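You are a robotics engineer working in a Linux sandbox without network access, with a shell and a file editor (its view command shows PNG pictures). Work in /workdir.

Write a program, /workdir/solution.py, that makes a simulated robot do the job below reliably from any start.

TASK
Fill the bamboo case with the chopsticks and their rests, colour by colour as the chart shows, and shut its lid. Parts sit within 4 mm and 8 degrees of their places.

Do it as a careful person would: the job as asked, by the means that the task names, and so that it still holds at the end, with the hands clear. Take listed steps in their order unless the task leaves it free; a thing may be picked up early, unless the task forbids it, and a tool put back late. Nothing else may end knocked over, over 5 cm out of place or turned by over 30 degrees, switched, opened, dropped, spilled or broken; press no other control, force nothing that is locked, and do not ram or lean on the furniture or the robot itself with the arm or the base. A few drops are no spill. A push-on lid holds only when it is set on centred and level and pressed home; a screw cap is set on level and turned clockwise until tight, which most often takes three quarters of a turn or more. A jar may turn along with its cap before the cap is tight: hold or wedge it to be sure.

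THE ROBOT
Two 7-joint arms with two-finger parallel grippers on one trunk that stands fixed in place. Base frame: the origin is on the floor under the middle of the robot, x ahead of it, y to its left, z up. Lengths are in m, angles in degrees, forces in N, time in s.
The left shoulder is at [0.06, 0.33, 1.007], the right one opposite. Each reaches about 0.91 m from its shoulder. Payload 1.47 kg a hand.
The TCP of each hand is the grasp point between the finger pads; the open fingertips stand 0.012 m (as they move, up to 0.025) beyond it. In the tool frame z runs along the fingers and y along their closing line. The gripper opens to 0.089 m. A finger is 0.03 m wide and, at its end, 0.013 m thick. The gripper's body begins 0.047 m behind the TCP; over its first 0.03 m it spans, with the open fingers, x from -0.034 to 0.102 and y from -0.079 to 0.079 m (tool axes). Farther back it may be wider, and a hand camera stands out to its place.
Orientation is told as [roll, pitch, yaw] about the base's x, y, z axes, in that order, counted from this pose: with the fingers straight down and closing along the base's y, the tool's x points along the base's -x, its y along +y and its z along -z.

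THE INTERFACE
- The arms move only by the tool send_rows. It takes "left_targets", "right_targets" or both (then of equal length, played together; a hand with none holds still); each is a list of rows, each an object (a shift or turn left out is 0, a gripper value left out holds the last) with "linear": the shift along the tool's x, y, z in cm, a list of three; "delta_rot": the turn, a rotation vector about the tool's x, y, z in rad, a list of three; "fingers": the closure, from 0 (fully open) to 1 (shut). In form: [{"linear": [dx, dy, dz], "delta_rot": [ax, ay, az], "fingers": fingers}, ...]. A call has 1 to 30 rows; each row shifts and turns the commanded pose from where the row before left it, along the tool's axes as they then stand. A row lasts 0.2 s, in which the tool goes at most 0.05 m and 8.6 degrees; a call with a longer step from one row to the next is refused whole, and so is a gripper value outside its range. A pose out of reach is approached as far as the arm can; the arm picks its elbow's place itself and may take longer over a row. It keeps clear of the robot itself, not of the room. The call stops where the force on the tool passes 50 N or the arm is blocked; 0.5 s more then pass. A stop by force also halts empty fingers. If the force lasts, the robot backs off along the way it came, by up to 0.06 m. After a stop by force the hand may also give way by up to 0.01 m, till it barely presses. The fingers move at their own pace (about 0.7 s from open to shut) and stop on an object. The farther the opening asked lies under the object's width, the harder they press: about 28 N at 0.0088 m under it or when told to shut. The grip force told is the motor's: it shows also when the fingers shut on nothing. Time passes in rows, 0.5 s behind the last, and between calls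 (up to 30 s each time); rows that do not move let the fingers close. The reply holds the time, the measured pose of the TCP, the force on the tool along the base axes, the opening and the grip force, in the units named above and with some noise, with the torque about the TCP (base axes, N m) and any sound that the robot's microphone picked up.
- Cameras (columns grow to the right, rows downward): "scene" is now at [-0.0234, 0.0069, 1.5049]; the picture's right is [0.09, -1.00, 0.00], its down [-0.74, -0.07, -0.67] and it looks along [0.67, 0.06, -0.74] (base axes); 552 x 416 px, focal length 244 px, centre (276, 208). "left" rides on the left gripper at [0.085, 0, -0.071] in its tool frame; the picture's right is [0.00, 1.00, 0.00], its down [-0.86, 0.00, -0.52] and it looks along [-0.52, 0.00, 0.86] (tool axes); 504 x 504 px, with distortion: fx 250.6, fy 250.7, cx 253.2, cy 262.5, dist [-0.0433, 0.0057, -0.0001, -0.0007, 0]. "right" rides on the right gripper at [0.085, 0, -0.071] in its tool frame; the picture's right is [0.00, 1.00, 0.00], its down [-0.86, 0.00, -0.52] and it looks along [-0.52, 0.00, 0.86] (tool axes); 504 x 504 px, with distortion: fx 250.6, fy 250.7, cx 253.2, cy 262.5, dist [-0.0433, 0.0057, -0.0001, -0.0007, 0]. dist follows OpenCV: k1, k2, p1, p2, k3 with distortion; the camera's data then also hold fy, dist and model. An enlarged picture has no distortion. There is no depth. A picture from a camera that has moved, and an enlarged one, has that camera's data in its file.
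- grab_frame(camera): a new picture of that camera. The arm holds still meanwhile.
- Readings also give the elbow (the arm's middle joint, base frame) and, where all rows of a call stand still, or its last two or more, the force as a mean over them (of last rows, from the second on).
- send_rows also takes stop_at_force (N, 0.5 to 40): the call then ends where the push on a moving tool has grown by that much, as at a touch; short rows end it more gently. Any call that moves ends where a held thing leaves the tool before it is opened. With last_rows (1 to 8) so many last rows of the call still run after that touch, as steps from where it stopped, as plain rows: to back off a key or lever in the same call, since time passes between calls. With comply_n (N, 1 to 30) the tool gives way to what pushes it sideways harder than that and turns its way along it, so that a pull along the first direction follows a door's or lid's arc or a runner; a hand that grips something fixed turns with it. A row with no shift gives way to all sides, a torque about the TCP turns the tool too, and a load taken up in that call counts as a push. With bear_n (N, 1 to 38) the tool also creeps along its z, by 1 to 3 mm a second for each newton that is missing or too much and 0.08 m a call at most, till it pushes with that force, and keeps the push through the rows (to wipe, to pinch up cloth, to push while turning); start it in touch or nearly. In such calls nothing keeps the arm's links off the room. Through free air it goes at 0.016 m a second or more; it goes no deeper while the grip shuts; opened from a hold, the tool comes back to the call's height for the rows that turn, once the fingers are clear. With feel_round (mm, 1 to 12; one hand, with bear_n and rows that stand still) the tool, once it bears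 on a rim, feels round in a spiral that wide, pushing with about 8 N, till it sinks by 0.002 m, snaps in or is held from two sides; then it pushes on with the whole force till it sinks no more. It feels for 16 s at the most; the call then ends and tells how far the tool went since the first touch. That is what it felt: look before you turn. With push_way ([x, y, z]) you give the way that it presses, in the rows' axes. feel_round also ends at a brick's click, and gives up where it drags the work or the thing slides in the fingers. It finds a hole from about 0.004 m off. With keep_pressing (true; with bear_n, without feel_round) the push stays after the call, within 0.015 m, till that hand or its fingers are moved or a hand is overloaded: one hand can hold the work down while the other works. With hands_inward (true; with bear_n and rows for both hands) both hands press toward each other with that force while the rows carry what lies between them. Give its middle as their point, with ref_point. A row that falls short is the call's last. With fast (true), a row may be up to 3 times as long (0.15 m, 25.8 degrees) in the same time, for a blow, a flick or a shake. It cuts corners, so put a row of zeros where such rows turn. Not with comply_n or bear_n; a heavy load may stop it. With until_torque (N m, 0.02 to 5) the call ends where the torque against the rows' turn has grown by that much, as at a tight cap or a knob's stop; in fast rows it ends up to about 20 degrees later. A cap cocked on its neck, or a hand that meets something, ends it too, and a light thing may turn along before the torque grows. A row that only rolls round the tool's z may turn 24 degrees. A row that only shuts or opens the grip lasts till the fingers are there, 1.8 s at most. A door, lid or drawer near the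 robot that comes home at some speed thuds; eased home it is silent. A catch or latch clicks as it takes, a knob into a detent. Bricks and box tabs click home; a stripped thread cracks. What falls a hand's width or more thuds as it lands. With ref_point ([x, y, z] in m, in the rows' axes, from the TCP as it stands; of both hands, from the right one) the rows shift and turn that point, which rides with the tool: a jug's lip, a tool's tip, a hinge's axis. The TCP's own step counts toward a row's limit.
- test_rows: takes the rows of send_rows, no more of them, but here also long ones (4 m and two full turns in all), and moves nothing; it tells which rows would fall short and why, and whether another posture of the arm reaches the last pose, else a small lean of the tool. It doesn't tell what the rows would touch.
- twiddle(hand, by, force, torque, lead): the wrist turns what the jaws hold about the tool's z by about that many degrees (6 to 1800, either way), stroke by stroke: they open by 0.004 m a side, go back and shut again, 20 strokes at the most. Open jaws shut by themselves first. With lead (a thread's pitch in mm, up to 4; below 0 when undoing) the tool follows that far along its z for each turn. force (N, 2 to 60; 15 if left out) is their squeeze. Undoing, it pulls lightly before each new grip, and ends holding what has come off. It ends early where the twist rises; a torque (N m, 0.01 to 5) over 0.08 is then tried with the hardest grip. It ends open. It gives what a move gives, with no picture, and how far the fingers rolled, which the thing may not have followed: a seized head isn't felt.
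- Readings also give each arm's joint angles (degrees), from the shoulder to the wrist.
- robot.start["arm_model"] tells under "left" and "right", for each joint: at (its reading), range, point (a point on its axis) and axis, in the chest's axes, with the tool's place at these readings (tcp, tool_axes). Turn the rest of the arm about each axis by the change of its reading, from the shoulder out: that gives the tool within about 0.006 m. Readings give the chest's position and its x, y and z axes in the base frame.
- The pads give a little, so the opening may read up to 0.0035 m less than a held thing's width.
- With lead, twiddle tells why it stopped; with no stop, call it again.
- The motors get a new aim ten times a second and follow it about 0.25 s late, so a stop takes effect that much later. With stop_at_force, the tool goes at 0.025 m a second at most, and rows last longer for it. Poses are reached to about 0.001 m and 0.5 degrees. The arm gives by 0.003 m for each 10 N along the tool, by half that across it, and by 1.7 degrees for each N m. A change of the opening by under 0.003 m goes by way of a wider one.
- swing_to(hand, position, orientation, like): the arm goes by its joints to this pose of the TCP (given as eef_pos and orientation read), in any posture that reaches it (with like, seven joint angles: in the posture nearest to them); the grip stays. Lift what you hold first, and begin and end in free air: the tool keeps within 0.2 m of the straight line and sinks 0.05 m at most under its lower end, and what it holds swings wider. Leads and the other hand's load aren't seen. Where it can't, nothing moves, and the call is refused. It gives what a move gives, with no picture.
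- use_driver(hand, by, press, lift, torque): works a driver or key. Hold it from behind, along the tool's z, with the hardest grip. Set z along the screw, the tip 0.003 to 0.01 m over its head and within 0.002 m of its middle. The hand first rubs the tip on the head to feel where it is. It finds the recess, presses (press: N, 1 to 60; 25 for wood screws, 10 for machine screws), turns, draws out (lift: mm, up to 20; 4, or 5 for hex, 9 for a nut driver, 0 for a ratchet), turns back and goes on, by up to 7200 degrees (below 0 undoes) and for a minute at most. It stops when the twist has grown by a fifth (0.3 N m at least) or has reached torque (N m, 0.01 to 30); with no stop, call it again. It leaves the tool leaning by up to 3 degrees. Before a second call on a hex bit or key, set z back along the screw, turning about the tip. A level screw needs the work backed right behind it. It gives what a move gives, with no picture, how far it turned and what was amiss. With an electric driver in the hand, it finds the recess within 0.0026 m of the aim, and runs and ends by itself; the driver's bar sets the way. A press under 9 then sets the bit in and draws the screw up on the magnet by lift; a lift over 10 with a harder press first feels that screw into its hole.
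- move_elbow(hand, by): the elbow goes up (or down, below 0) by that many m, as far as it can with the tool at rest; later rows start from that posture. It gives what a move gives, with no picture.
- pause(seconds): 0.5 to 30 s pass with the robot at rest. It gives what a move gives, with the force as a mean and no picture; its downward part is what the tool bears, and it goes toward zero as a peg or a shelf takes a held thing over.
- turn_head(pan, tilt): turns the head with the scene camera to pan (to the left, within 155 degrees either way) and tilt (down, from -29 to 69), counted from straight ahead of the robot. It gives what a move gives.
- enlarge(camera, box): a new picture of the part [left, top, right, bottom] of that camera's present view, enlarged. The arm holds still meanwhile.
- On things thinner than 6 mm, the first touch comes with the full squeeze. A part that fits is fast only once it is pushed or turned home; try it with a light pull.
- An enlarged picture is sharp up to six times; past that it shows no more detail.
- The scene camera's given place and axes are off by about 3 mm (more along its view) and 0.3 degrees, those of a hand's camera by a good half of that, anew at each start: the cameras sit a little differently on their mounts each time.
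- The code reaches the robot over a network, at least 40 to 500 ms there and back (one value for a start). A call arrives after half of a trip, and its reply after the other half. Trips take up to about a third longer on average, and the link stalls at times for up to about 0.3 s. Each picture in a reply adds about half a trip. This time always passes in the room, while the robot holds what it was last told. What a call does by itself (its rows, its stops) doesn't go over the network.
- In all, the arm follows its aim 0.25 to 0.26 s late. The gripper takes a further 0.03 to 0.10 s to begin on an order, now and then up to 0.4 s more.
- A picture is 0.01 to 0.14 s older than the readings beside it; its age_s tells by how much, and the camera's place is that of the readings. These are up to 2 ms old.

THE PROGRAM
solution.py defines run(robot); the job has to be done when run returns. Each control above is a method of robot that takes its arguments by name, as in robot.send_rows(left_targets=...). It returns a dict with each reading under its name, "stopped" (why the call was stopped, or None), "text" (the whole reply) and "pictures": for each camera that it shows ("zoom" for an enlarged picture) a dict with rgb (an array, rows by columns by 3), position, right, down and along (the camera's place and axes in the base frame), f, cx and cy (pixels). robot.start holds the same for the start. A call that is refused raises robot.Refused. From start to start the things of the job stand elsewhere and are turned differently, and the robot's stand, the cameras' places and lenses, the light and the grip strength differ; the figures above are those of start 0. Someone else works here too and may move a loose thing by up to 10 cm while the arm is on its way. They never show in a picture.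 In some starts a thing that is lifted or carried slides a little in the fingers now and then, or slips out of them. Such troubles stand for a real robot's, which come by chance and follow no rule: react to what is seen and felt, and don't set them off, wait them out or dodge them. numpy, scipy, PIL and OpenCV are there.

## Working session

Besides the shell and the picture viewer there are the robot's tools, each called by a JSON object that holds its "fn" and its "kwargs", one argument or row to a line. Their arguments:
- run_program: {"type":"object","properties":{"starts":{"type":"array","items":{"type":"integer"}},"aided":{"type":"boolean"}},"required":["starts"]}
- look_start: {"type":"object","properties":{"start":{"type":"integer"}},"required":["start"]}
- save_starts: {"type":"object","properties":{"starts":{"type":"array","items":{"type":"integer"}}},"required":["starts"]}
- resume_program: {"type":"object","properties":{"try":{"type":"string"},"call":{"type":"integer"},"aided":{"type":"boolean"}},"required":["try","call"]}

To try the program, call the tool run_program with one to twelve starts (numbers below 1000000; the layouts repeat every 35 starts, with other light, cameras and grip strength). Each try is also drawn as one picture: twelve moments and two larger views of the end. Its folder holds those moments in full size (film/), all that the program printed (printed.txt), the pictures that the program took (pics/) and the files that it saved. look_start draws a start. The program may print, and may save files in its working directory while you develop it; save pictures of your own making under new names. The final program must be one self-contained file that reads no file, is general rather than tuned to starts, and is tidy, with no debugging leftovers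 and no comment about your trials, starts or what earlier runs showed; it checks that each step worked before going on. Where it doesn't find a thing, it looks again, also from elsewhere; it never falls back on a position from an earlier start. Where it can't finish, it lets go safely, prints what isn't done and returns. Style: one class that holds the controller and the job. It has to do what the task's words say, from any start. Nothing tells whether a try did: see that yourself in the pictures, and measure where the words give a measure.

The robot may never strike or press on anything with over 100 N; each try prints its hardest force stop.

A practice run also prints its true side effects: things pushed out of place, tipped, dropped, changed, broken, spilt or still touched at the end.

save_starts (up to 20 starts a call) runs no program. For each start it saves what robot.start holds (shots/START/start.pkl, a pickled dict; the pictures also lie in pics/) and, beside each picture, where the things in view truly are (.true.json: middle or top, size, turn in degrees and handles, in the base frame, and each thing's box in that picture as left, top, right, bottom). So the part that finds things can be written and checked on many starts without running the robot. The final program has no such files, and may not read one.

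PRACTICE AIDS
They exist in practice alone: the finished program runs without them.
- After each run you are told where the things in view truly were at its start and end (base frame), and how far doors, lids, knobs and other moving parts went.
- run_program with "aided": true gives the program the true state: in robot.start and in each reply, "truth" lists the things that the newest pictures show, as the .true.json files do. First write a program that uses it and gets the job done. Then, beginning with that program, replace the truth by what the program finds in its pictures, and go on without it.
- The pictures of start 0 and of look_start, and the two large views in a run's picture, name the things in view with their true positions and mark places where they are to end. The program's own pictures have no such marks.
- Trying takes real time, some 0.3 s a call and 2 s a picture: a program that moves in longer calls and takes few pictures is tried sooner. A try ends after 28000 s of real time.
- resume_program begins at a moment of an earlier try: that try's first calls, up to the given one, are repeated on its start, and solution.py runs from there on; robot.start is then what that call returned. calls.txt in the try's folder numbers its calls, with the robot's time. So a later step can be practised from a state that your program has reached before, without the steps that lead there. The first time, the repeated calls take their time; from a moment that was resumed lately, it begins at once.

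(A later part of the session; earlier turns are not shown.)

{"fn": "run_program", "kwargs": {
  "starts": [1107,1108,1109,1110,1112,1113,1114,1115,1116,1117,1118],
  "aided": true
}}

```text
start 1107: the program ran to its end; ended at 2712 s after 1608 calls; force stops 1, the hardest at 50 N; side effects: none; picture: runs/023_start1107/film.png
truly, at the start (base frame, m): bamboo case middle [0.6, 0.244, 0.753], turned -80.0 degrees; red chopstick rest middle [0.474, 0.021, 0.748], turned 46.0 degrees; red chopstick middle [0.65, 0.533, 0.758], turned 0.0 degrees; red chopstick middle [0.65, -0.035, 0.758], turned 180.0 degrees; yellow chopstick rest middle [0.501, 0.458, 0.748], turned 121.0 degrees; yellow chopstick middle [0.65, 0.477, 0.758], turned 0.0 degrees; yellow chopstick middle [0.65, -0.091, 0.758], turned 180.0 degrees; green chopstick rest middle [0.485, -0.12, 0.748], turned 99.0 degrees; green chopstick middle [0.65, 0.561, 0.758], turned 0.0 degrees; green chopstick middle [0.65, -0.063, 0.758], turned 180.0 degrees; blue chopstick rest middle [0.44, 0.493, 0.748], turned 137.0 degrees; blue chopstick middle [0.65, 0.449, 0.758], turned 0.0 degrees; blue chopstick middle [0.65, -0.007, 0.758], turned 180.0 degrees; black chopstick rest middle [0.456, -0.056, 0.748], turned -157.0 degrees; black chopstick middle [0.65, 0.505, 0.758], turned 0.0 degrees; black chopstick middle [0.65, 0.021, 0.758], turned 180.0 degrees
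truly, at the end (base frame, m): bamboo case middle [0.599, 0.243, 0.753], turned -80.0 degrees; red chopstick rest middle [0.654, 0.372, 0.753], turned -80.0 degrees; red chopstick middle [0.671, 0.223, 0.758], turned -80.0 degrees; red chopstick middle [0.688, 0.223, 0.758], turned -80.0 degrees; yellow chopstick rest middle [0.616, 0.365, 0.753], turned -80.0 degrees; yellow chopstick middle [0.636, 0.303, 0.767], turned -67.0 degrees; yellow chopstick middle [0.649, 0.218, 0.758], turned -80.0 degrees; green chopstick rest middle [0.58, 0.356, 0.756], turned -80.0 degrees; green chopstick middle [0.597, 0.21, 0.758], turned -80.0 degrees; green chopstick middle [0.613, 0.21, 0.758], turned -80.0 degrees; blue chopstick rest middle [0.542, 0.351, 0.753], turned 100.0 degrees; blue chopstick middle [0.576, 0.204, 0.758], turned -80.0 degrees; blue chopstick middle [0.56, 0.201, 0.758], turned -80.0 degrees; black chopstick rest middle [0.505, 0.344, 0.753], turned -80.0 degrees; black chopstick middle [0.537, 0.198, 0.758], turned -80.0 degrees; black chopstick middle [0.522, 0.195, 0.758], turned -80.0 degrees
Not done: not in its place: yellow chopstick. 14 of 15 parts are packed and the lid isn't shut.

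start 1108: the program ran to its end; ended at 1715 s after 835 calls; force stops 0; side effects: none; picture: runs/023_start1108/film.png
truly, at the start (base frame, m): bamboo case middle [0.574, 0.158, 0.753], turned -88.0 degrees; red chopstick rest middle [0.45, -0.025, 0.748], turned 8.0 degrees; red chopstick middle [0.65, 0.433, 0.758], turned 0.0 degrees; red chopstick middle [0.65, -0.135, 0.758], turned 180.0 degrees; yellow chopstick rest middle [0.462, 0.425, 0.748], turned -91.0 degrees; yellow chopstick middle [0.65, 0.377, 0.758], turned 0.0 degrees; yellow chopstick middle [0.65, -0.191, 0.758], turned 180.0 degrees; green chopstick rest middle [0.48, -0.217, 0.748], turned 1.0 degrees; green chopstick middle [0.65, 0.461, 0.758], turned 0.0 degrees; green chopstick middle [0.65, -0.163, 0.758], turned 180.0 degrees; blue chopstick rest middle [0.468, 0.353, 0.748], turned -47.0 degrees; blue chopstick middle [0.65, 0.349, 0.758], turned 0.0 degrees; blue chopstick middle [0.65, -0.107, 0.758], turned 180.0 degrees; black chopstick rest middle [0.471, -0.145, 0.748], turned -21.0 degrees; black chopstick middle [0.65, 0.405, 0.758], turned 0.0 degrees; black chopstick middle [0.65, -0.079, 0.758], turned 180.0 degrees
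truly, at the end (base frame, m): bamboo case middle [0.575, 0.157, 0.753], turned -88.0 degrees; red chopstick rest middle [0.647, 0.276, 0.753], turned -88.0 degrees; red chopstick middle [0.66, 0.126, 0.758], turned -88.0 degrees; red chopstick middle [0.644, 0.125, 0.758], turned -88.0 degrees; yellow chopstick rest middle [0.609, 0.274, 0.753], turned 92.0 degrees; yellow chopstick middle [0.606, 0.124, 0.758], turned -88.0 degrees; yellow chopstick middle [0.622, 0.125, 0.758], turned -88.0 degrees; green chopstick rest middle [0.57, 0.274, 0.753], turned 92.0 degrees; green chopstick middle [0.568, 0.123, 0.758], turned -88.0 degrees; green chopstick middle [0.584, 0.123, 0.758], turned -88.0 degrees; blue chopstick rest middle [0.533, 0.272, 0.753], turned -88.0 degrees; blue chopstick middle [0.546, 0.122, 0.758], turned -88.0 degrees; blue chopstick middle [0.53, 0.121, 0.758], turned -88.0 degrees; black chopstick rest middle [0.496, 0.271, 0.753], turned -88.0 degrees; black chopstick middle [0.507, 0.121, 0.758], turned -88.0 degrees; black chopstick middle [0.492, 0.12, 0.758], turned -88.0 degrees
Done: the case is packed and its lid is shut.

start 1109: the program ran to its end; ended at 2174 s after 1252 calls; force stops 0; side effects: none; picture: runs/023_start1109/film.png
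truly, at the start (base frame, m): bamboo case middle [0.609, 0.189, 0.753], turned -92.0 degrees; red chopstick rest middle [0.428, 0.126, 0.748], turned -127.0 degrees; red chopstick middle [0.65, 0.483, 0.758], turned 0.0 degrees; red chopstick middle [0.65, -0.085, 0.758], turned 180.0 degrees; yellow chopstick rest middle [0.537, 0.564, 0.748], turned -11.0 degrees; yellow chopstick middle [0.65, 0.427, 0.758], turned 0.0 degrees; yellow chopstick middle [0.65, -0.141, 0.758], turned 180.0 degrees; green chopstick rest middle [0.49, -0.117, 0.748], turned 60.0 degrees; green chopstick middle [0.65, 0.511, 0.758], turned 0.0 degrees; green chopstick middle [0.65, -0.113, 0.758], turned 180.0 degrees; blue chopstick rest middle [0.497, 0.407, 0.748], turned 34.0 degrees; blue chopstick middle [0.65, 0.399, 0.758], turned 0.0 degrees; blue chopstick middle [0.65, -0.057, 0.758], turned 180.0 degrees; black chopstick rest middle [0.443, -0.052, 0.748], turned 3.0 degrees; black chopstick middle [0.65, 0.455, 0.758], turned 0.0 degrees; black chopstick middle [0.65, -0.029, 0.758], turned 180.0 degrees
truly, at the end (base frame, m): bamboo case middle [0.608, 0.189, 0.753], turned -92.0 degrees; red chopstick rest middle [0.688, 0.303, 0.753], turned -92.0 degrees; red chopstick middle [0.676, 0.153, 0.758], turned -92.0 degrees; red chopstick middle [0.691, 0.152, 0.758], turned -92.0 degrees; yellow chopstick rest middle [0.649, 0.304, 0.753], turned 89.0 degrees; yellow chopstick middle [0.638, 0.154, 0.758], turned -92.0 degrees; yellow chopstick middle [0.653, 0.153, 0.758], turned -92.0 degrees; green chopstick rest middle [0.611, 0.305, 0.753], turned -92.0 degrees; green chopstick middle [0.6, 0.155, 0.758], turned -92.0 degrees; green chopstick middle [0.616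, 0.155, 0.758], turned -92.0 degrees; blue chopstick rest middle [0.567, 0.254, 0.762], turned -31.0 degrees; blue chopstick middle [0.629, 0.214, 0.765], turned -56.0 degrees; blue chopstick middle [0.577, 0.156, 0.758], turned -92.0 degrees; black chopstick rest middle [0.536, 0.309, 0.753], turned 89.0 degrees; black chopstick middle [0.539, 0.157, 0.758], turned -91.0 degrees; black chopstick middle [0.523, 0.159, 0.758], turned -92.0 degrees
Not done: not in its place: blue chopstick, blue rest. 13 of 15 parts are packed and the lid isn't shut.

start 1110: the program ran to its end; ended at 4076 s after 1809 calls; force stops 0; side effects: none; picture: runs/023_start1110/film.png
truly, at the start (base frame, m): bamboo case middle [0.638, 0.213, 0.753], turned -96.0 degrees; red chopstick rest middle [0.533, -0.048, 0.748], turned -93.0 degrees; red chopstick middle [0.7, 0.483, 0.758], turned 0.0 degrees; red chopstick middle [0.7, -0.085, 0.758], turned 180.0 degrees; yellow chopstick rest middle [0.504, 0.474, 0.748], turned -7.0 degrees; yellow chopstick middle [0.7, 0.427, 0.758], turned 0.0 degrees; yellow chopstick middle [0.7, -0.141, 0.758], turned 180.0 degrees; green chopstick rest middle [0.507, -0.125, 0.748], turned -87.0 degrees; green chopstick middle [0.7, 0.511, 0.758], turned 0.0 degrees; green chopstick middle [0.7, -0.113, 0.758], turned 180.0 degrees; blue chopstick rest middle [0.48, 0.319, 0.748], turned 135.0 degrees; blue chopstick middle [0.7, 0.399, 0.758], turned 0.0 degrees; blue chopstick middle [0.7, -0.057, 0.758], turned 180.0 degrees; black chopstick rest middle [0.474, 0.057, 0.748], turned -113.0 degrees; black chopstick middle [0.7, 0.455, 0.758], turned 0.0 degrees; black chopstick middle [0.7, -0.029, 0.758], turned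 180.0 degrees
truly, at the end (base frame, m): bamboo case middle [0.639, 0.213, 0.753], turned -95.0 degrees; red chopstick rest middle [0.726, 0.321, 0.753], turned -95.0 degrees; red chopstick middle [0.704, 0.173, 0.758], turned -95.0 degrees; red chopstick middle [0.719, 0.172, 0.758], turned -95.0 degrees; yellow chopstick rest middle [0.687, 0.326, 0.753], turned 85.0 degrees; yellow chopstick middle [0.666, 0.177, 0.758], turned -95.0 degrees; yellow chopstick middle [0.681, 0.174, 0.758], turned -96.0 degrees; green chopstick rest middle [0.643, 0.281, 0.765], turned 71.0 degrees; green chopstick middle [0.634, 0.284, 0.776], turned -71.0 degrees; green chopstick middle [0.643, 0.18, 0.758], turned -95.0 degrees; blue chopstick rest middle [0.613, 0.333, 0.753], turned -96.0 degrees; blue chopstick middle [0.7, 0.398, 0.758], turned 0.0 degrees; blue chopstick middle [0.606, 0.183, 0.758], turned -95.0 degrees; black chopstick rest middle [0.574, 0.332, 0.756], turned -95.0 degrees; black chopstick middle [0.568, 0.186, 0.758], turned -95.0 degrees; black chopstick middle [0.553, 0.188, 0.758], turned -95.0 degrees
Not done: not in its place: green chopstick, green rest, blue chopstick. 12 of 15 parts are packed and the lid isn't shut.

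start 1112: the program ran to its end; ended at 1998 s after 1112 calls; force stops 0; side effects: none; picture: runs/023_start1112/film.png
truly, at the start (base frame, m): bamboo case middle [0.655, 0.165, 0.753], turned -84.0 degrees; red chopstick rest middle [0.538, -0.03, 0.748], turned -12.0 degrees; red chopstick middle [0.7, 0.433, 0.758], turned 0.0 degrees; red chopstick middle [0.7, -0.135, 0.758], turned 180.0 degrees; yellow chopstick rest middle [0.539, 0.445, 0.748], turned -169.0 degrees; yellow chopstick middle [0.7, 0.377, 0.758], turned 0.0 degrees; yellow chopstick middle [0.7, -0.191, 0.758], turned 180.0 degrees; green chopstick rest middle [0.491, -0.135, 0.748], turned 19.0 degrees; green chopstick middle [0.7, 0.461, 0.758], turned 0.0 degrees; green chopstick middle [0.7, -0.163, 0.758], turned 180.0 degrees; blue chopstick rest middle [0.472, 0.295, 0.748], turned 169.0 degrees; blue chopstick middle [0.7, 0.349, 0.758], turned 0.0 degrees; blue chopstick middle [0.7, -0.107, 0.758], turned 180.0 degrees; black chopstick rest middle [0.557, -0.115, 0.748], turned 108.0 degrees; black chopstick middle [0.7, 0.405, 0.758], turned 0.0 degrees; black chopstick middle [0.7, -0.079, 0.758], turned 180.0 degrees
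truly, at the end (base frame, m): bamboo case middle [0.654, 0.165, 0.753], turned -84.0 degrees; red chopstick rest middle [0.718, 0.29, 0.753], turned 96.0 degrees; red chopstick middle [0.725, 0.139, 0.758], turned -84.0 degrees; red chopstick middle [0.741, 0.141, 0.758], turned -84.0 degrees; yellow chopstick rest middle [0.679, 0.287, 0.753], turned 96.0 degrees; yellow chopstick middle [0.688, 0.136, 0.758], turned -84.0 degrees; yellow chopstick middle [0.703, 0.136, 0.758], turned -84.0 degrees; green chopstick rest middle [0.642, 0.283, 0.753], turned -84.0 degrees; green chopstick middle [0.65, 0.132, 0.758], turned -84.0 degrees; green chopstick middle [0.666, 0.133, 0.758], turned -84.0 degrees; blue chopstick rest middle [0.604, 0.277, 0.753], turned -83.0 degrees; blue chopstick middle [0.613, 0.128, 0.758], turned -84.0 degrees; blue chopstick middle [0.627, 0.128, 0.758], turned -84.0 degrees; black chopstick rest middle [0.566, 0.274, 0.753], turned 97.0 degrees; black chopstick middle [0.615, 0.277, 0.769], turned -39.0 degrees; black chopstick middle [0.575, 0.122, 0.758], turned -84.0 degrees
Not done: not in its place: black chopstick. 14 of 15 parts are packed and the lid isn't shut.

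start 1113: the program ran to its end; ended at 1639 s after 998 calls; force stops 0; side effects: none; picture: runs/023_start1113/film.png
truly, at the start (base frame, m): bamboo case middle [0.498, 0.152, 0.753], turned -92.0 degrees; red chopstick rest middle [0.427, -0.06, 0.748], turned -162.0 degrees; red chopstick middle [0.6, 0.433, 0.758], turned 0.0 degrees; red chopstick middle [0.6, -0.135, 0.758], turned 180.0 degrees; yellow chopstick rest middle [0.404, 0.509, 0.748], turned 168.0 degrees; yellow chopstick middle [0.6, 0.377, 0.758], turned 0.0 degrees; yellow chopstick middle [0.6, -0.191, 0.758], turned 180.0 degrees; green chopstick rest middle [0.392, -0.174, 0.748], turned -105.0 degrees; green chopstick middle [0.6, 0.461, 0.758], turned 0.0 degrees; green chopstick middle [0.6, -0.163, 0.758], turned 180.0 degrees; blue chopstick rest middle [0.432, 0.36, 0.748], turned 87.0 degrees; blue chopstick middle [0.6, 0.349, 0.758], turned 0.0 degrees; blue chopstick middle [0.6, -0.107, 0.758], turned 180.0 degrees; black chopstick rest middle [0.444, -0.152, 0.748], turned 52.0 degrees; black chopstick middle [0.6, 0.405, 0.758], turned 0.0 degrees; black chopstick middle [0.6, -0.079, 0.758], turned 180.0 degrees
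truly, at the end (base frame, m): bamboo case middle [0.498, 0.152, 0.753], turned -91.0 degrees; red chopstick rest middle [0.576, 0.267, 0.753], turned 89.0 degrees; red chopstick middle [0.581, 0.119, 0.761], turned -91.0 degrees; red chopstick middle [0.566, 0.116, 0.758], turned -91.0 degrees; yellow chopstick rest middle [0.54, 0.269, 0.753], turned 89.0 degrees; yellow chopstick middle [0.528, 0.117, 0.758], turned -91.0 degrees; yellow chopstick middle [0.544, 0.116, 0.758], turned -91.0 degrees; green chopstick rest middle [0.501, 0.267, 0.753], turned 89.0 degrees; green chopstick middle [0.49, 0.117, 0.758], turned -91.0 degrees; green chopstick middle [0.506, 0.117, 0.758], turned -91.0 degrees; blue chopstick rest middle [0.462, 0.27, 0.753], turned 89.0 degrees; blue chopstick middle [0.452, 0.119, 0.758], turned -90.0 degrees; blue chopstick middle [0.468, 0.119, 0.758], turned -91.0 degrees; black chopstick rest middle [0.424, 0.269, 0.753], turned -92.0 degrees; black chopstick middle [0.429, 0.143, 0.765], turned -78.0 degrees; black chopstick middle [0.414, 0.121, 0.758], turned -91.0 degrees
Not done: not in its place: red chopstick, black chopstick. 13 of 15 parts are packed and the lid isn't shut.

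start 1114: the program ran to its end; ended at 3627 s after 1935 calls; force stops 0; side effects: none; picture: runs/023_start1114/film.png
truly, at the start (base frame, m): bamboo case middle [0.61, 0.187, 0.753], turned -91.0 degrees; red chopstick rest middle [0.472, -0.019, 0.748], turned 17.0 degrees; red chopstick middle [0.65, 0.483, 0.758], turned 0.0 degrees; red chopstick middle [0.65, -0.085, 0.758], turned 180.0 degrees; yellow chopstick rest middle [0.579, 0.564, 0.748], turned -157.0 degrees; yellow chopstick middle [0.65, 0.427, 0.758], turned 0.0 degrees; yellow chopstick middle [0.65, -0.141, 0.758], turned 180.0 degrees; green chopstick rest middle [0.503, -0.144, 0.748], turned -106.0 degrees; green chopstick middle [0.65, 0.511, 0.758], turned 0.0 degrees; green chopstick middle [0.65, -0.113, 0.758], turned 180.0 degrees; blue chopstick rest middle [0.475, 0.423, 0.748], turned 67.0 degrees; blue chopstick middle [0.65, 0.399, 0.758], turned 0.0 degrees; blue chopstick middle [0.65, -0.057, 0.758], turned 180.0 degrees; black chopstick rest middle [0.442, -0.082, 0.748], turned -67.0 degrees; black chopstick middle [0.65, 0.455, 0.758], turned 0.0 degrees; black chopstick middle [0.65, -0.029, 0.758], turned 180.0 degrees
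truly, at the end (base frame, m): bamboo case middle [0.609, 0.187, 0.753], turned -91.0 degrees; red chopstick rest middle [0.686, 0.301, 0.753], turned -91.0 degrees; red chopstick middle [0.683, 0.153, 0.765], turned -85.0 degrees; red chopstick middle [0.698, 0.152, 0.762], turned -95.0 degrees; yellow chopstick rest middle [0.648, 0.302, 0.753], turned -91.0 degrees; yellow chopstick middle [0.654, 0.152, 0.758], turned -91.0 degrees; yellow chopstick middle [0.606, 0.078, 0.767], turned -136.0 degrees; green chopstick rest middle [0.61, 0.303, 0.753], turned 89.0 degrees; green chopstick middle [0.601, 0.153, 0.758], turned -91.0 degrees; green chopstick middle [0.616, 0.153, 0.758], turned -91.0 degrees; blue chopstick rest middle [0.573, 0.303, 0.753], turned -91.0 degrees; blue chopstick middle [0.563, 0.153, 0.758], turned -91.0 degrees; blue chopstick middle [0.578, 0.155, 0.758], turned -91.0 degrees; black chopstick rest middle [0.527, 0.255, 0.77], turned 114.0 degrees; black chopstick middle [0.541, 0.155, 0.758], turned -91.0 degrees; black chopstick middle [0.525, 0.155, 0.758], turned -90.0 degrees
Not done: not in its place: red chopstick, red chopstick, yellow chopstick, black rest. 11 of 15 parts are packed and the lid isn't shut.

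start 1115: the program ran to its end; ended at 3061 s after 1573 calls; force stops 0; side effects: none; picture: runs/023_start1115/film.png
truly, at the start (base frame, m): bamboo case middle [0.514, 0.048, 0.753], turned -92.0 degrees; red chopstick rest middle [0.371, 0.027, 0.748], turned 77.0 degrees; red chopstick middle [0.6, 0.383, 0.758], turned 0.0 degrees; red chopstick middle [0.6, -0.185, 0.758], turned 180.0 degrees; yellow chopstick rest middle [0.435, 0.421, 0.748], turned -123.0 degrees; yellow chopstick middle [0.6, 0.327, 0.758], turned 0.0 degrees; yellow chopstick middle [0.6, -0.241, 0.758], turned 180.0 degrees; green chopstick rest middle [0.444, -0.194, 0.748], turned -101.0 degrees; green chopstick middle [0.6, 0.411, 0.758], turned 0.0 degrees; green chopstick middle [0.6, -0.213, 0.758], turned 180.0 degrees; blue chopstick rest middle [0.451, 0.26, 0.748], turned 135.0 degrees; blue chopstick middle [0.6, 0.299, 0.758], turned 0.0 degrees; blue chopstick middle [0.6, -0.157, 0.758], turned 180.0 degrees; black chopstick rest middle [0.399, -0.208, 0.748], turned -67.0 degrees; black chopstick middle [0.6, 0.355, 0.758], turned 0.0 degrees; black chopstick middle [0.6, -0.129, 0.758], turned 180.0 degrees
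truly, at the end (base frame, m): bamboo case middle [0.515, 0.047, 0.753], turned -92.0 degrees; red chopstick rest middle [0.596, 0.16, 0.753], turned -92.0 degrees; red chopstick middle [0.597, 0.01, 0.758], turned -92.0 degrees; red chopstick middle [0.582, 0.01, 0.758], turned -92.0 degrees; yellow chopstick rest middle [0.556, 0.161, 0.753], turned 88.0 degrees; yellow chopstick middle [0.543, 0.012, 0.758], turned -92.0 degrees; yellow chopstick middle [0.559, 0.012, 0.758], turned -92.0 degrees; green chopstick rest middle [0.519, 0.163, 0.753], turned -92.0 degrees; green chopstick middle [0.506, 0.013, 0.758], turned -92.0 degrees; green chopstick middle [0.522, 0.013, 0.758], turned -92.0 degrees; blue chopstick rest middle [0.48, 0.165, 0.753], turned -92.0 degrees; blue chopstick middle [0.485, 0.105, 0.767], turned -77.0 degrees; blue chopstick middle [0.484, 0.014, 0.758], turned -92.0 degrees; black chopstick rest middle [0.435, 0.153, 0.764], turned -124.0 degrees; black chopstick middle [0.446, 0.015, 0.758], turned -92.0 degrees; black chopstick middle [0.43, 0.017, 0.758], turned -92.0 degrees
Not done: not in its place: blue chopstick, black rest. 13 of 15 parts are packed and the lid isn't shut.

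start 1116: the program ran to its end; ended at 2597 s after 1421 calls; force stops 0; side effects: none; picture: runs/023_start1116/film.png
truly, at the start (base frame, m): bamboo case middle [0.57, 0.153, 0.753], turned -96.0 degrees; red chopstick rest middle [0.445, -0.099, 0.748], turned -110.0 degrees; red chopstick middle [0.65, 0.433, 0.758], turned 0.0 degrees; red chopstick middle [0.65, -0.135, 0.758], turned 180.0 degrees; yellow chopstick rest middle [0.502, 0.503, 0.748], turned 72.0 degrees; yellow chopstick middle [0.65, 0.377, 0.758], turned 0.0 degrees; yellow chopstick middle [0.65, -0.191, 0.758], turned 180.0 degrees; green chopstick rest middle [0.434, -0.19, 0.748], turned 46.0 degrees; green chopstick middle [0.65, 0.461, 0.758], turned 0.0 degrees; green chopstick middle [0.65, -0.163, 0.758], turned 180.0 degrees; blue chopstick rest middle [0.489, 0.404, 0.748], turned -56.0 degrees; blue chopstick middle [0.65, 0.349, 0.758], turned 0.0 degrees; blue chopstick middle [0.65, -0.107, 0.758], turned 180.0 degrees; black chopstick rest middle [0.513, -0.102, 0.748], turned -94.0 degrees; black chopstick middle [0.65, 0.405, 0.758], turned 0.0 degrees; black chopstick middle [0.65, -0.079, 0.758], turned 180.0 degrees
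truly, at the end (base frame, m): bamboo case middle [0.543, 0.131, 0.753], turned -95.0 degrees; red chopstick rest middle [0.631, 0.242, 0.753], turned 85.0 degrees; red chopstick middle [0.624, 0.09, 0.758], turned -95.0 degrees; red chopstick middle [0.608, 0.092, 0.758], turned -95.0 degrees; yellow chopstick rest middle [0.593, 0.243, 0.753], turned 85.0 degrees; yellow chopstick middle [0.584, 0.185, 0.767], turned -58.0 degrees; yellow chopstick middle [0.587, 0.093, 0.758], turned -95.0 degrees; green chopstick rest middle [0.555, 0.247, 0.753], turned -95.0 degrees; green chopstick middle [0.533, 0.1, 0.758], turned -95.0 degrees; green chopstick middle [0.549, 0.097, 0.758], turned -95.0 degrees; blue chopstick rest middle [0.516, 0.251, 0.753], turned 86.0 degrees; blue chopstick middle [0.511, 0.102, 0.758], turned -95.0 degrees; blue chopstick middle [0.495, 0.102, 0.758], turned -95.0 degrees; black chopstick rest middle [0.479, 0.255, 0.753], turned 86.0 degrees; black chopstick middle [0.473, 0.106, 0.758], turned -95.0 degrees; black chopstick middle [0.456, 0.105, 0.758], turned -95.0 degrees
Not done: not in its place: yellow chopstick. 14 of 15 parts are packed and the lid isn't shut.

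start 1117: the program ran to its end; ended at 1411 s after 1008 calls; force stops 0; side effects: none; picture: runs/023_start1117/film.png
truly, at the start (base frame, m): bamboo case middle [0.551, 0.169, 0.753], turned -91.0 degrees; red chopstick rest middle [0.388, 0.037, 0.748], turned 48.0 degrees; red chopstick middle [0.6, 0.483, 0.758], turned 0.0 degrees; red chopstick middle [0.6, -0.085, 0.758], turned 180.0 degrees; yellow chopstick rest middle [0.435, 0.534, 0.748], turned 110.0 degrees; yellow chopstick middle [0.6, 0.427, 0.758], turned 0.0 degrees; yellow chopstick middle [0.6, -0.141, 0.758], turned 180.0 degrees; green chopstick rest middle [0.365, -0.09, 0.748], turned 113.0 degrees; green chopstick middle [0.6, 0.511, 0.758], turned 0.0 degrees; green chopstick middle [0.6, -0.113, 0.758], turned 180.0 degrees; blue chopstick rest middle [0.419, 0.445, 0.748], turned 29.0 degrees; blue chopstick middle [0.6, 0.399, 0.758], turned 0.0 degrees; blue chopstick middle [0.6, -0.057, 0.758], turned 180.0 degrees; black chopstick rest middle [0.438, -0.054, 0.748], turned -178.0 degrees; black chopstick middle [0.6, 0.455, 0.758], turned 0.0 degrees; black chopstick middle [0.6, -0.029, 0.758], turned 180.0 degrees
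truly, at the end (base frame, m): bamboo case middle [0.55, 0.161, 0.753], turned -91.0 degrees; red chopstick rest middle [0.629, 0.271, 0.756], turned 89.0 degrees; red chopstick middle [0.633, 0.125, 0.758], turned -91.0 degrees; red chopstick middle [0.618, 0.126, 0.758], turned -91.0 degrees; yellow chopstick rest middle [0.592, 0.277, 0.753], turned -91.0 degrees; yellow chopstick middle [0.58, 0.127, 0.758], turned -91.0 degrees; yellow chopstick middle [0.596, 0.126, 0.758], turned -91.0 degrees; green chopstick rest middle [0.553, 0.276, 0.756], turned -91.0 degrees; green chopstick middle [0.558, 0.127, 0.758], turned -91.0 degrees; green chopstick middle [0.543, 0.127, 0.758], turned -91.0 degrees; blue chopstick rest middle [0.515, 0.279, 0.753], turned -91.0 degrees; blue chopstick middle [0.52, 0.128, 0.758], turned -91.0 degrees; blue chopstick middle [0.505, 0.128, 0.758], turned -91.0 degrees; black chopstick rest middle [0.476, 0.279, 0.753], turned -91.0 degrees; black chopstick middle [0.465, 0.13, 0.758], turned -91.0 degrees; black chopstick middle [0.481, 0.129, 0.758], turned -91.0 degrees
Not done: not in its place: red rest. 14 of 15 parts are packed and the lid isn't shut.

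start 1118: the program ran to its end; ended at 3053 s after 1524 calls; force stops 0; side effects: none; picture: runs/023_start1118/film.png
truly, at the start (base frame, m): bamboo case middle [0.627, 0.139, 0.753], turned -83.0 degrees; red chopstick rest middle [0.537, -0.055, 0.748], turned -8.0 degrees; red chopstick middle [0.7, 0.433, 0.758], turned 0.0 degrees; red chopstick middle [0.7, -0.135, 0.758], turned 180.0 degrees; yellow chopstick rest middle [0.52, 0.467, 0.748], turned 121.0 degrees; yellow chopstick middle [0.7, 0.377, 0.758], turned 0.0 degrees; yellow chopstick middle [0.7, -0.191, 0.758], turned 180.0 degrees; green chopstick rest middle [0.548, -0.182, 0.748], turned -79.0 degrees; green chopstick middle [0.7, 0.461, 0.758], turned 0.0 degrees; green chopstick middle [0.7, -0.163, 0.758], turned 180.0 degrees; blue chopstick rest middle [0.531, 0.382, 0.748], turned -32.0 degrees; blue chopstick middle [0.7, 0.349, 0.758], turned 0.0 degrees; blue chopstick middle [0.7, -0.107, 0.758], turned 180.0 degrees; black chopstick rest middle [0.536, -0.116, 0.748], turned 26.0 degrees; black chopstick middle [0.7, 0.405, 0.758], turned 0.0 degrees; black chopstick middle [0.7, -0.079, 0.758], turned 180.0 degrees
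truly, at the end (base frame, m): bamboo case middle [0.63, 0.106, 0.753], turned -82.0 degrees; red chopstick rest middle [0.689, 0.234, 0.753], turned -82.0 degrees; red chopstick middle [0.703, 0.083, 0.758], turned -82.0 degrees; red chopstick middle [0.718, 0.086, 0.758], turned -82.0 degrees; yellow chopstick rest middle [0.65, 0.227, 0.753], turned 99.0 degrees; yellow chopstick middle [0.665, 0.078, 0.758], turned -81.0 degrees; yellow chopstick middle [0.68, 0.08, 0.758], turned -82.0 degrees; green chopstick rest middle [0.597, 0.166, 0.762], turned 30.0 degrees; green chopstick middle [0.628, 0.071, 0.758], turned -82.0 degrees; green chopstick middle [0.644, 0.074, 0.758], turned -82.0 degrees; blue chopstick rest middle [0.575, 0.217, 0.753], turned 98.0 degrees; blue chopstick middle [0.59, 0.071, 0.761], turned -82.0 degrees; blue chopstick middle [0.602, 0.068, 0.762], turned -79.0 degrees; black chopstick rest middle [0.539, 0.211, 0.753], turned -81.0 degrees; black chopstick middle [0.567, 0.063, 0.758], turned -82.0 degrees; black chopstick middle [0.553, 0.062, 0.758], turned -82.0 degrees
Not done: not in its place: green rest, blue chopstick, blue chopstick. 12 of 15 parts are packed and the lid isn't shut.
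```

```bash
cd /workdir; python sm.py 023 | cut -c1-420; cat ends.py; grep -h 'ROLL' runs/023*/log.txt | cut -c1-150 | head -70
```

```text
1107 END 4203 INJECTED SLIPPED SEARCH ROLL again:redr again:redr/stop INJECTED SLIPPED SEARCH ROLL again:redr INJECTED SLIPPED SEARCH REGAIN CLOSER MIRAGE CLOSER MIRAGE CLOSER MIRAGE feel:yellowr0.038 MOVE FAILED*2 feel:greenr0.000 MOVE FAILED PUT BACK ROLL again:greenr INJECTED SLIPPED SEARCH ROLL again:greenr MOVE FAILED*2 feel:greenr0.000 MOVE FAILED PUT BACK ROLL again:greenr MOVE FAILED*2 feel:greenr0.000 MOVE F
1108 END 2498 INJECTED SLIPPED SEARCH CLOSER again:redc*2 MOVED?:redc0.084 SEARCH REGAIN CLOSER MIRAGE CLOSER MIRAGE CLOSER MIRAGE CLOSER MIRAGE CLOSER MIRAGE CLOSER MIRAGE again:redc INJECTED SLIPPED SEARCH REGAIN again:redc INJECTED SLIPPED SEARCH ROLL again:greenr INJECTED SLIPPED SEARCH ROLL again:greenr
1109 END 3409 HIGH:yellowc0.046 again:yellowc*2 INJECTED SLIPPED SEARCH CLOSER again:greenc INJECTED SLIPPED SEARCH REGAIN CLOSER again:greenc INJECTED SLIPPED SEARCH CLOSER again:bluec*4 INJECTED SLIPPED SEARCH CLOSER again:bluec again:bluec/stop CLOSER ROOM SEARCH CLOSER MIRAGE CLOSER ROOM feel:bluer-0.038 HIGH:bluer-0.038 SEARCH ROLL again:bluer MOVED?:bluer-0.038 CLOSER ROLL ROOM SEARCH CLOSER MIRAGE CLOSER MIRAG
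1110 END 6697 CLOSER INJECTED SLIPPED SEARCH REGAIN MOVED?:greenc0.008 again:greenc INJECTED SLIPPED SEARCH CLOSER*2 MIRAGE SEARCH REGAIN CLOSER ROOM SEARCH REGAIN INJECTED SLIPPED SEARCH REGAIN CLOSER MIRAGE CLOSER MIRAGE GONE CLOSER*2 MIRAGE SEARCH REGAIN SEARCH REGAIN CLOSER MIRAGE SEARCH REGAIN INJECTED SLIPPED SEARCH ROLL again:bluer MOVE FAILED*2 feel:blackr-0.076 PUT BACK ROLL again:blackr MOVE FAILED feel:bla
1112 END 3549 INJECTED SLIPPED SEARCH again:yellowc MOVED?:yellowc0.046 SEARCH CLOSER again:yellowc INJECTED SLIPPED SEARCH again:bluec INJECTED SLIPPED SEARCH CLOSER MIRAGE REGAIN CLOSER again:blackc MOVED?:blackc-0.068 SEARCH CLOSER MIRAGE SEARCH CLOSER MIRAGE CLOSER MIRAGE REGAIN CLOSER MIRAGE SEARCH CLOSER MIRAGE REGAIN CLOSER MIRAGE CLOSER MOVED?:blackc-0.068 SEARCH REGAIN SEARCH REGAIN CLOSER MIRAGE SEARCH REGA
1113 END 2760 CLOSER*3 INJECTED SLIPPED SEARCH again:redc HIGH:redc0.084 feel:yellowr0.038 INJECTED SLIPPED SEARCH ROLL again:greenr feel:greenr0.000 again:bluec INJECTED SLIPPED SEARCH ROLL again:bluer ROLL again:bluer/stop ROLL again:bluer/stop again:blackc INJECTED SLIPPED SEARCH REGAIN CLOSER MIRAGE CLOSER MIRAGE CLOSER MIRAGE CLOSER*2 MIRAGE SEARCH REGAIN ROOM SEARCH REGAIN CLOSER ROOM feel:blackr-0.076 CLOSER R
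1114 END 5732 INJECTED SLIPPED SEARCH REGAIN again:yellowc SEARCH REGAIN SEARCH REGAIN MOVED?:yellowr0.038 SEARCH again:yellowr again:bluec again:blackc HIGH:blackc-0.068 again:blackc INJECTED SLIPPED SEARCH CLOSER ROLL again:blackr ROLL again:blackr/stop ROLL again:blackr/stop ROLL again:blackr/stop INJECTED SLIPPED SEARCH CLOSER ROLL again:blackr MOVED?:blackr-0.076 SEARCH REGAIN CLOSER MIRAGE CLOSER MIRAGE CLOSER 
1115 END 4652 CLOSER INJECTED SLIPPED SEARCH again:greenc INJECTED SLIPPED SEARCH REGAIN CLOSER MIRAGE CLOSER MIRAGE CLOSER MIRAGE again:blackc MOVED?:blackr-0.076 MOVE FAILED feel:blackr-0.076 PUT BACK ROLL again:blackr INJECTED SLIPPED SEARCH ROLL again:blackr MOVE FAILED feel:blackr-0.076 PUT BACK ROLL again:blackr INJECTED SLIPPED SEARCH CLOSER NO ROUTE ROLL again:blackr MOVED?:blackr-0.076 SEARCH REGAIN CLOSER*2
1116 END 3686 CLOSER INJECTED SLIPPED SEARCH again:redc INJECTED SLIPPED SEARCH again:redc feel:redr0.076 INJECTED SLIPPED SEARCH CLOSER MIRAGE REGAIN CLOSER MIRAGE CLOSER MIRAGE INJECTED SLIPPED SEARCH ROLL CLOSER ROOM REGAIN again:yellowr again:yellowr/stop*2 feel:yellowr0.038 feel:greenr0.000 PUT BACK ROLL again:greenr feel:greenr0.000 PUT BACK ROLL again:greenr feel:greenr0.000 feel:bluer-0.038 HIGH:bluer-0.038 a
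1117 END 2137 CLOSER INJECTED SLIPPED SEARCH ROLL CLOSER ROOM SEARCH CLOSER MIRAGE CLOSER MIRAGE REGAIN GONE INJECTED SLIPPED SEARCH CLOSER ROLL again:yellowr ROLL again:yellowr/stop ROLL again:yellowr/stop ROLL again:yellowr/stop INJECTED SLIPPED SEARCH ROLL again:yellowr INJECTED SLIPPED SEARCH CLOSER ROLL again:greenr feel:greenr0.000 HIGH:greenr0.000 again:greenr feel:greenr0.000 HIGH:greenr0.000 feel:blackr-0.07
1118 END 3786 CLOSER INJECTED SLIPPED SEARCH ROLL again:redr INJECTED SLIPPED SEARCH again:yellowc INJECTED SLIPPED SEARCH again:greenc INJECTED SLIPPED SEARCH CLOSER ROLL CLOSER ROLL ROOM REGAIN ROOM SEARCH ROLL ROOM SEARCH REGAIN HIGH:bluec-0.030 again:bluec HIGH:bluec-0.030 again:bluec HIGH:bluec-0.030 again:bluec HIGH:bluec-0.030 again:bluec HIGH:bluec-0.030 again:bluec HIGH:bluec-0.030 again:bluec HIGH:bluec-0.0
import sys,glob,cv2,numpy as np
o=[]
for d in sorted(glob.glob(f'runs/{sys.argv[1]}_start*')):
    im=cv2.imread(sorted(glob.glob(d+'/film/*.png'))[-1]); h,w=im.shape[:2]
    im=cv2.resize(im[int(h*.2):int(h*.7),int(w*.25):int(w*.8)],(400,272),interpolation=cv2.INTER_CUBIC); cv2.putText(im,d.split('start')[1],(4,16),0,0.6,(0,255,255),2); o.append(im)
while len(o)%4: o.append(o[0]*0)
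cv2.imwrite('m.png',np.vstack([np.hstack(o[i:i+4]) for i in range(0,len(o),4)]))
    ROLL red 0 [1.36 1.19 1.11 1.  ] [ 0.55 -0.33] True TRUE-est [ 0.3  0.2 -0.5] yaw 0.0 tilt 0 z [0.745, 0.762]
    ROLL red 0 [1.53 1.18 1.1  1.2 ] [-0.69  0.7 ] True TRUE-est [-0.4 -0.6 -0.3] yaw -0.6 tilt 0 z [0.745, 0.762]
    ROLL green 0 [1.74 1.17 1.1  1.16] [ 0.7 -0.7] False TRUE-est [ 0.3 -1.6  0.6] yaw 0.9 tilt 0 z [0.74, 0.757]
    ROLL green 0 [1.44 1.14 1.07 0.93] [ 0.52 -0.53] True TRUE-est [ 0.   0.2 -0.1] yaw 0.6 tilt 0 z [0.745, 0.762]
    ROLL green 0 [1.49 1.19 1.14 1.04] [ 0.53 -0.52] True TRUE-est [-0.6  2.3  0.5] yaw 0.7 tilt 0 z [0.745, 0.762]
    ROLL green 0 [1.51 1.2  1.16 1.1 ] [ 0.52 -0.52] True TRUE-est [-1.7  0.2  0.4] yaw -0.1 tilt 0 z [0.745, 0.762]
    ROLL green 0 [1.59 1.19 1.2  1.04] [ 0.52 -0.53] True TRUE-est [-0.6 -0.7  1.1] yaw 0.2 tilt 0 z [0.745, 0.762]
    ROLL green 0 [1.59 1.23 1.15 1.11] [ 0.53 -0.53] True TRUE-est [ 0.  -2.8  0.8] yaw 0.7 tilt 0 z [0.745, 0.762]
    ROLL green 0 [1.62 1.05 1.19 1.1 ] [ 0.53 -0.53] True TRUE-est [-2.2  0.2  0.8] yaw 1.3 tilt 0 z [0.745, 0.762]
    ROLL green 0 [1.57 1.2  1.19 1.14] [ 0.53 -0.54] True TRUE-est [-1.8 -1.1  1.4] yaw -0.2 tilt 0 z [0.745, 0.762]
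    ROLL green 0 [1.5  1.11 1.06 1.01] [ 0.53 -0.53] True TRUE-est [-0.5  2.1  0.4] yaw -0.1 tilt 0 z [0.745, 0.762]
    ROLL green 0 [1.46 1.13 1.08 1.04] [ 0.53 -0.53] True TRUE-est [-0.3  2.6  0.9] yaw -0.1 tilt 0 z [0.745, 0.762]
    ROLL green 0 [1.35 0.76 0.93 0.81] [-0.58  0.59] True TRUE-est [-1.   0.   2.1] yaw -0.1 tilt 8 z [0.745, 0.768]
    ROLL green 0 [1.62 1.16 1.09 1.17] [ 0.67 -0.64] False TRUE-est [ 0.2 -0.9 -0.4] yaw -0.7 tilt 0 z [0.74, 0.757]
    ROLL green 0 [1.4  0.94 0.85 1.02] [ 0.69 -0.69] False TRUE-est [-0.7 -1.5  0.5] yaw 0.5 tilt 0 z [0.74, 0.757]
    ROLL blue 270 [0.48 0.5  0.5  0.63] [ 0.69 -0.69] True TRUE-est [-3.6 -0.2 -7.1] yaw 3.0 tilt 27 z [0.744, 0.781]
    ROLL blue 180 [0.6  0.64 0.9  0.64] [-0.68  0.68] True TRUE-est [0.5 0.5 9. ] yaw -0.4 tilt 27 z [0.744, 0.781]
    ROLL blue 180 [0.57 0.69 0.9  0.64] [-0.67  0.67] True TRUE-est [0.7 0.5 9.5] yaw -1.0 tilt 27 z [0.744, 0.781]
    ROLL blue 180 [0.62 0.61 0.88 0.55] [ 0.69 -0.69] True TRUE-est [-0.  -1.7  7.8] yaw 1.7 tilt 26 z [0.744, 0.78]
    ROLL blue 180 [0.59 0.69 0.85 0.54] [ 0.69 -0.68] True TRUE-est [-1.5 -1.5  8.3] yaw -0.4 tilt 26 z [0.744, 0.78]
    ROLL blue 0 [1.42 1.12 1.05 0.97] [ 0.67 -0.67] False TRUE-est [-1.  -0.  -0.2] yaw -0.4 tilt 0 z [0.74, 0.757]
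    ROLL black 0 [1.6  1.33 1.21 1.29] [ 0.65 -0.65] False TRUE-est [-0.2  2.  -0.9] yaw -1.9 tilt 0 z [0.74, 0.757]
    ROLL black 0 [1.66 1.32 1.18 1.34] [ 0.65 -0.66] False TRUE-est [-2.  -0.5 -0.3] yaw -0.1 tilt 0 z [0.74, 0.757]
    ROLL green 0 [1.44 1.14 1.04 1.01] [-0.67  0.64] False TRUE-est [-0.   0.2 -0.7] yaw 0.1 tilt 0 z [0.74, 0.757]
    ROLL blue 180 [0.68 0.68 0.83 0.82] [-0.68  0.68] True TRUE-est [0.5 3.1 0.5] yaw 0.7 tilt 65 z [0.759, 0.781]
    ROLL blue 270 [0.94 0.98 1.11 1.61] [-0.71  0.7 ] False TRUE-est [-0.9  0.9  0.1] yaw 0.6 tilt 90 z [0.74, 0.756]
    ROLL blue 0 [1.61 1.09 1.06 1.17] [-0.72  0.7 ] False TRUE-est [-0.5 -0.2  0.9] yaw -0.5 tilt 0 z [0.74, 0.757]
    ROLL black 90 [0.89 1.54 1.1  1.  ] [ 0.7 -0.7] False TRUE-est [-0.3 -3.6  0.5] yaw -4.8 tilt 90 z [0.74, 0.756]
    ROLL black 270 [0.84 0.97 1.05 1.52] [-0.7   0.71] False TRUE-est [-0.8  2.8 -0.3] yaw 2.8 tilt 90 z [0.74, 0.756]
    ROLL black 270 [0.84 1.13 1.12 1.6 ] [-0.71  0.71] False TRUE-est [ 0.6 -1.1  0. ] yaw -0.4 tilt 90 z [0.74, 0.756]
    ROLL black 0 [1.53 1.24 1.2  1.13] [-0.7   0.71] False TRUE-est [ 0.5 -1.1  0.3] yaw 0.2 tilt 0 z [0.74, 0.757]
    ROLL black 0 [0.7  0.72 0.69 0.68] [ 0.68 -0.68] True TRUE-est [1.8 3.  0.4] yaw -3.9 tilt 38 z [0.752, 0.787]
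    ROLL black 0 [1.52 1.08 1.08 1.18] [ 0.65 -0.66] False TRUE-est [-0.7  1.9  0.3] yaw -0.3 tilt 0 z [0.74, 0.757]
    ROLL black 0 [0.97 0.81 0.95 0.88] [-0.69  0.69] True TRUE-est [-1.9  0.3  0.6] yaw -1.4 tilt 9 z [0.759, 0.783]
    ROLL black 0 [1.   0.79 0.89 0.88] [-0.69  0.69] True TRUE-est [-4.1  1.5  0.1] yaw -0.9 tilt 10 z [0.759, 0.784]
    ROLL black 0 [0.29 0.33 0.23 0.29] [0.7] True TRUE-est [ 2.6  2.8 -5.7] yaw 2.0 tilt 110 z [0.745, 0.783]
    ROLL yellow 0 [0.54 0.56 0.53 0.53] [ 0.59 -0.69] False TRUE-est [ 1.3 -0.3 10.6] yaw -1.8 tilt 148 z [0.74, 0.779]
    ROLL green 0 [1.39 0.95 0.96 1.03] [-0.7   0.71] False TRUE-est [-0.3 -0.2 -0.7] yaw 0.8 tilt 0 z [0.74, 0.757]
    ROLL green 0 [1.46 1.03 1.02 1.07] [-0.7  0.7] False TRUE-est [-2.5  1.1 -0.5] yaw 0.7 tilt 0 z [0.74, 0.757]
    ROLL blue 180 [0.65 0.61 0.83 0.71] [-0.51  0.7 ] True TRUE-est [0.  1.8 5.5] yaw -1.2 tilt 29 z [0.744, 0.774]
    ROLL blue 90 [0.65 0.77 0.63 0.68] [ 0.54 -0.71] True TRUE-est [ 3.9 -0.9  6. ] yaw -0.1 tilt 31 z [0.744, 0.773]
    ROLL blue 270 [0.9  1.07 1.1  1.61] [ 0.7  -0.71] False TRUE-est [ 2.1  3.2 -0.2] yaw 1.2 tilt 90 z [0.74, 0.756]
    ROLL blue 0 [1.45 1.06 1.09 1.11] [-0.71  0.71] False TRUE-est [-0.8 -3.4  0.1] yaw 5.1 tilt 0 z [0.74, 0.757]
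    ROLL red 0 [0.71 0.65 0.62 0.6 ] [ 0.53 -0.54] True TRUE-est [0.8 0.  8.2] yaw 2.9 tilt 28 z [0.749, 0.786]
    ROLL yellow 180 [0.41 0.49 0.51 0.45] [-0.7   0.53] False TRUE-est [-0.2  0.1 11. ] yaw -0.0 tilt 142 z [0.74, 0.78]
    ROLL yellow 180 [1.09 1.36 1.82 1.36] [-0.71  0.71] False 
    ROLL yellow 270 [1.12 1.27 1.45 1.57] [-0.71  0.71] False TRUE-est [0.2 1.  1.4] yaw 0.4 tilt 90 z [0.74, 0.756]
    ROLL yellow 0 [1.79 1.22 1.27 1.21] [-0.71  0.7 ] False TRUE-est [0.6 0.3 0.5] yaw 0.0 tilt 0 z [0.74, 0.757]
    ROLL yellow 0 [1.75 1.13 1.11 1.21] [-0.71  0.71] True TRUE-est [-0.5 -0.2  0.1] yaw -0.4 tilt 0 z [0.75, 0.767]
    ROLL green 0 [0.69 0.65 0.62 0.59] [-0.7   0.71] True TRUE-est [-0.1  1.2  7.3] yaw -1.7 tilt 90 z [0.745, 0.777]
    ROLL red 0 [1.1  0.62 0.86 0.56] [ 0.49 -0.49] True TRUE-est [-12.1   0.7   2.4] yaw -0.3 tilt 8 z [0.745, 0.768]
    ROLL red 0 [1.78 1.29 1.28 1.32] [-0.7  0.7] True TRUE-est [-0.3 -0.3 -0.1] yaw -0.5 tilt 0 z [0.745, 0.762]
    ROLL green 180 [0.55 0.63 0.74 0.65] [-0.71  0.71] True TRUE-est [0.2 2.3 9.8] yaw 0.1 tilt 69 z [0.744, 0.781]
    ROLL green 180 [0.64 0.69 0.82 0.58] [-0.71  0.71] True TRUE-est [0.9 2.1 9.5] yaw -0.5 tilt 69 z [0.744, 0.781]
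    ROLL green 0 [0.82 0.74 0.77 0.72] [-0.7   0.71] True TRUE-est [0.9 1.1 8.6] yaw -4.1 tilt 69 z [0.744, 0.781]
```

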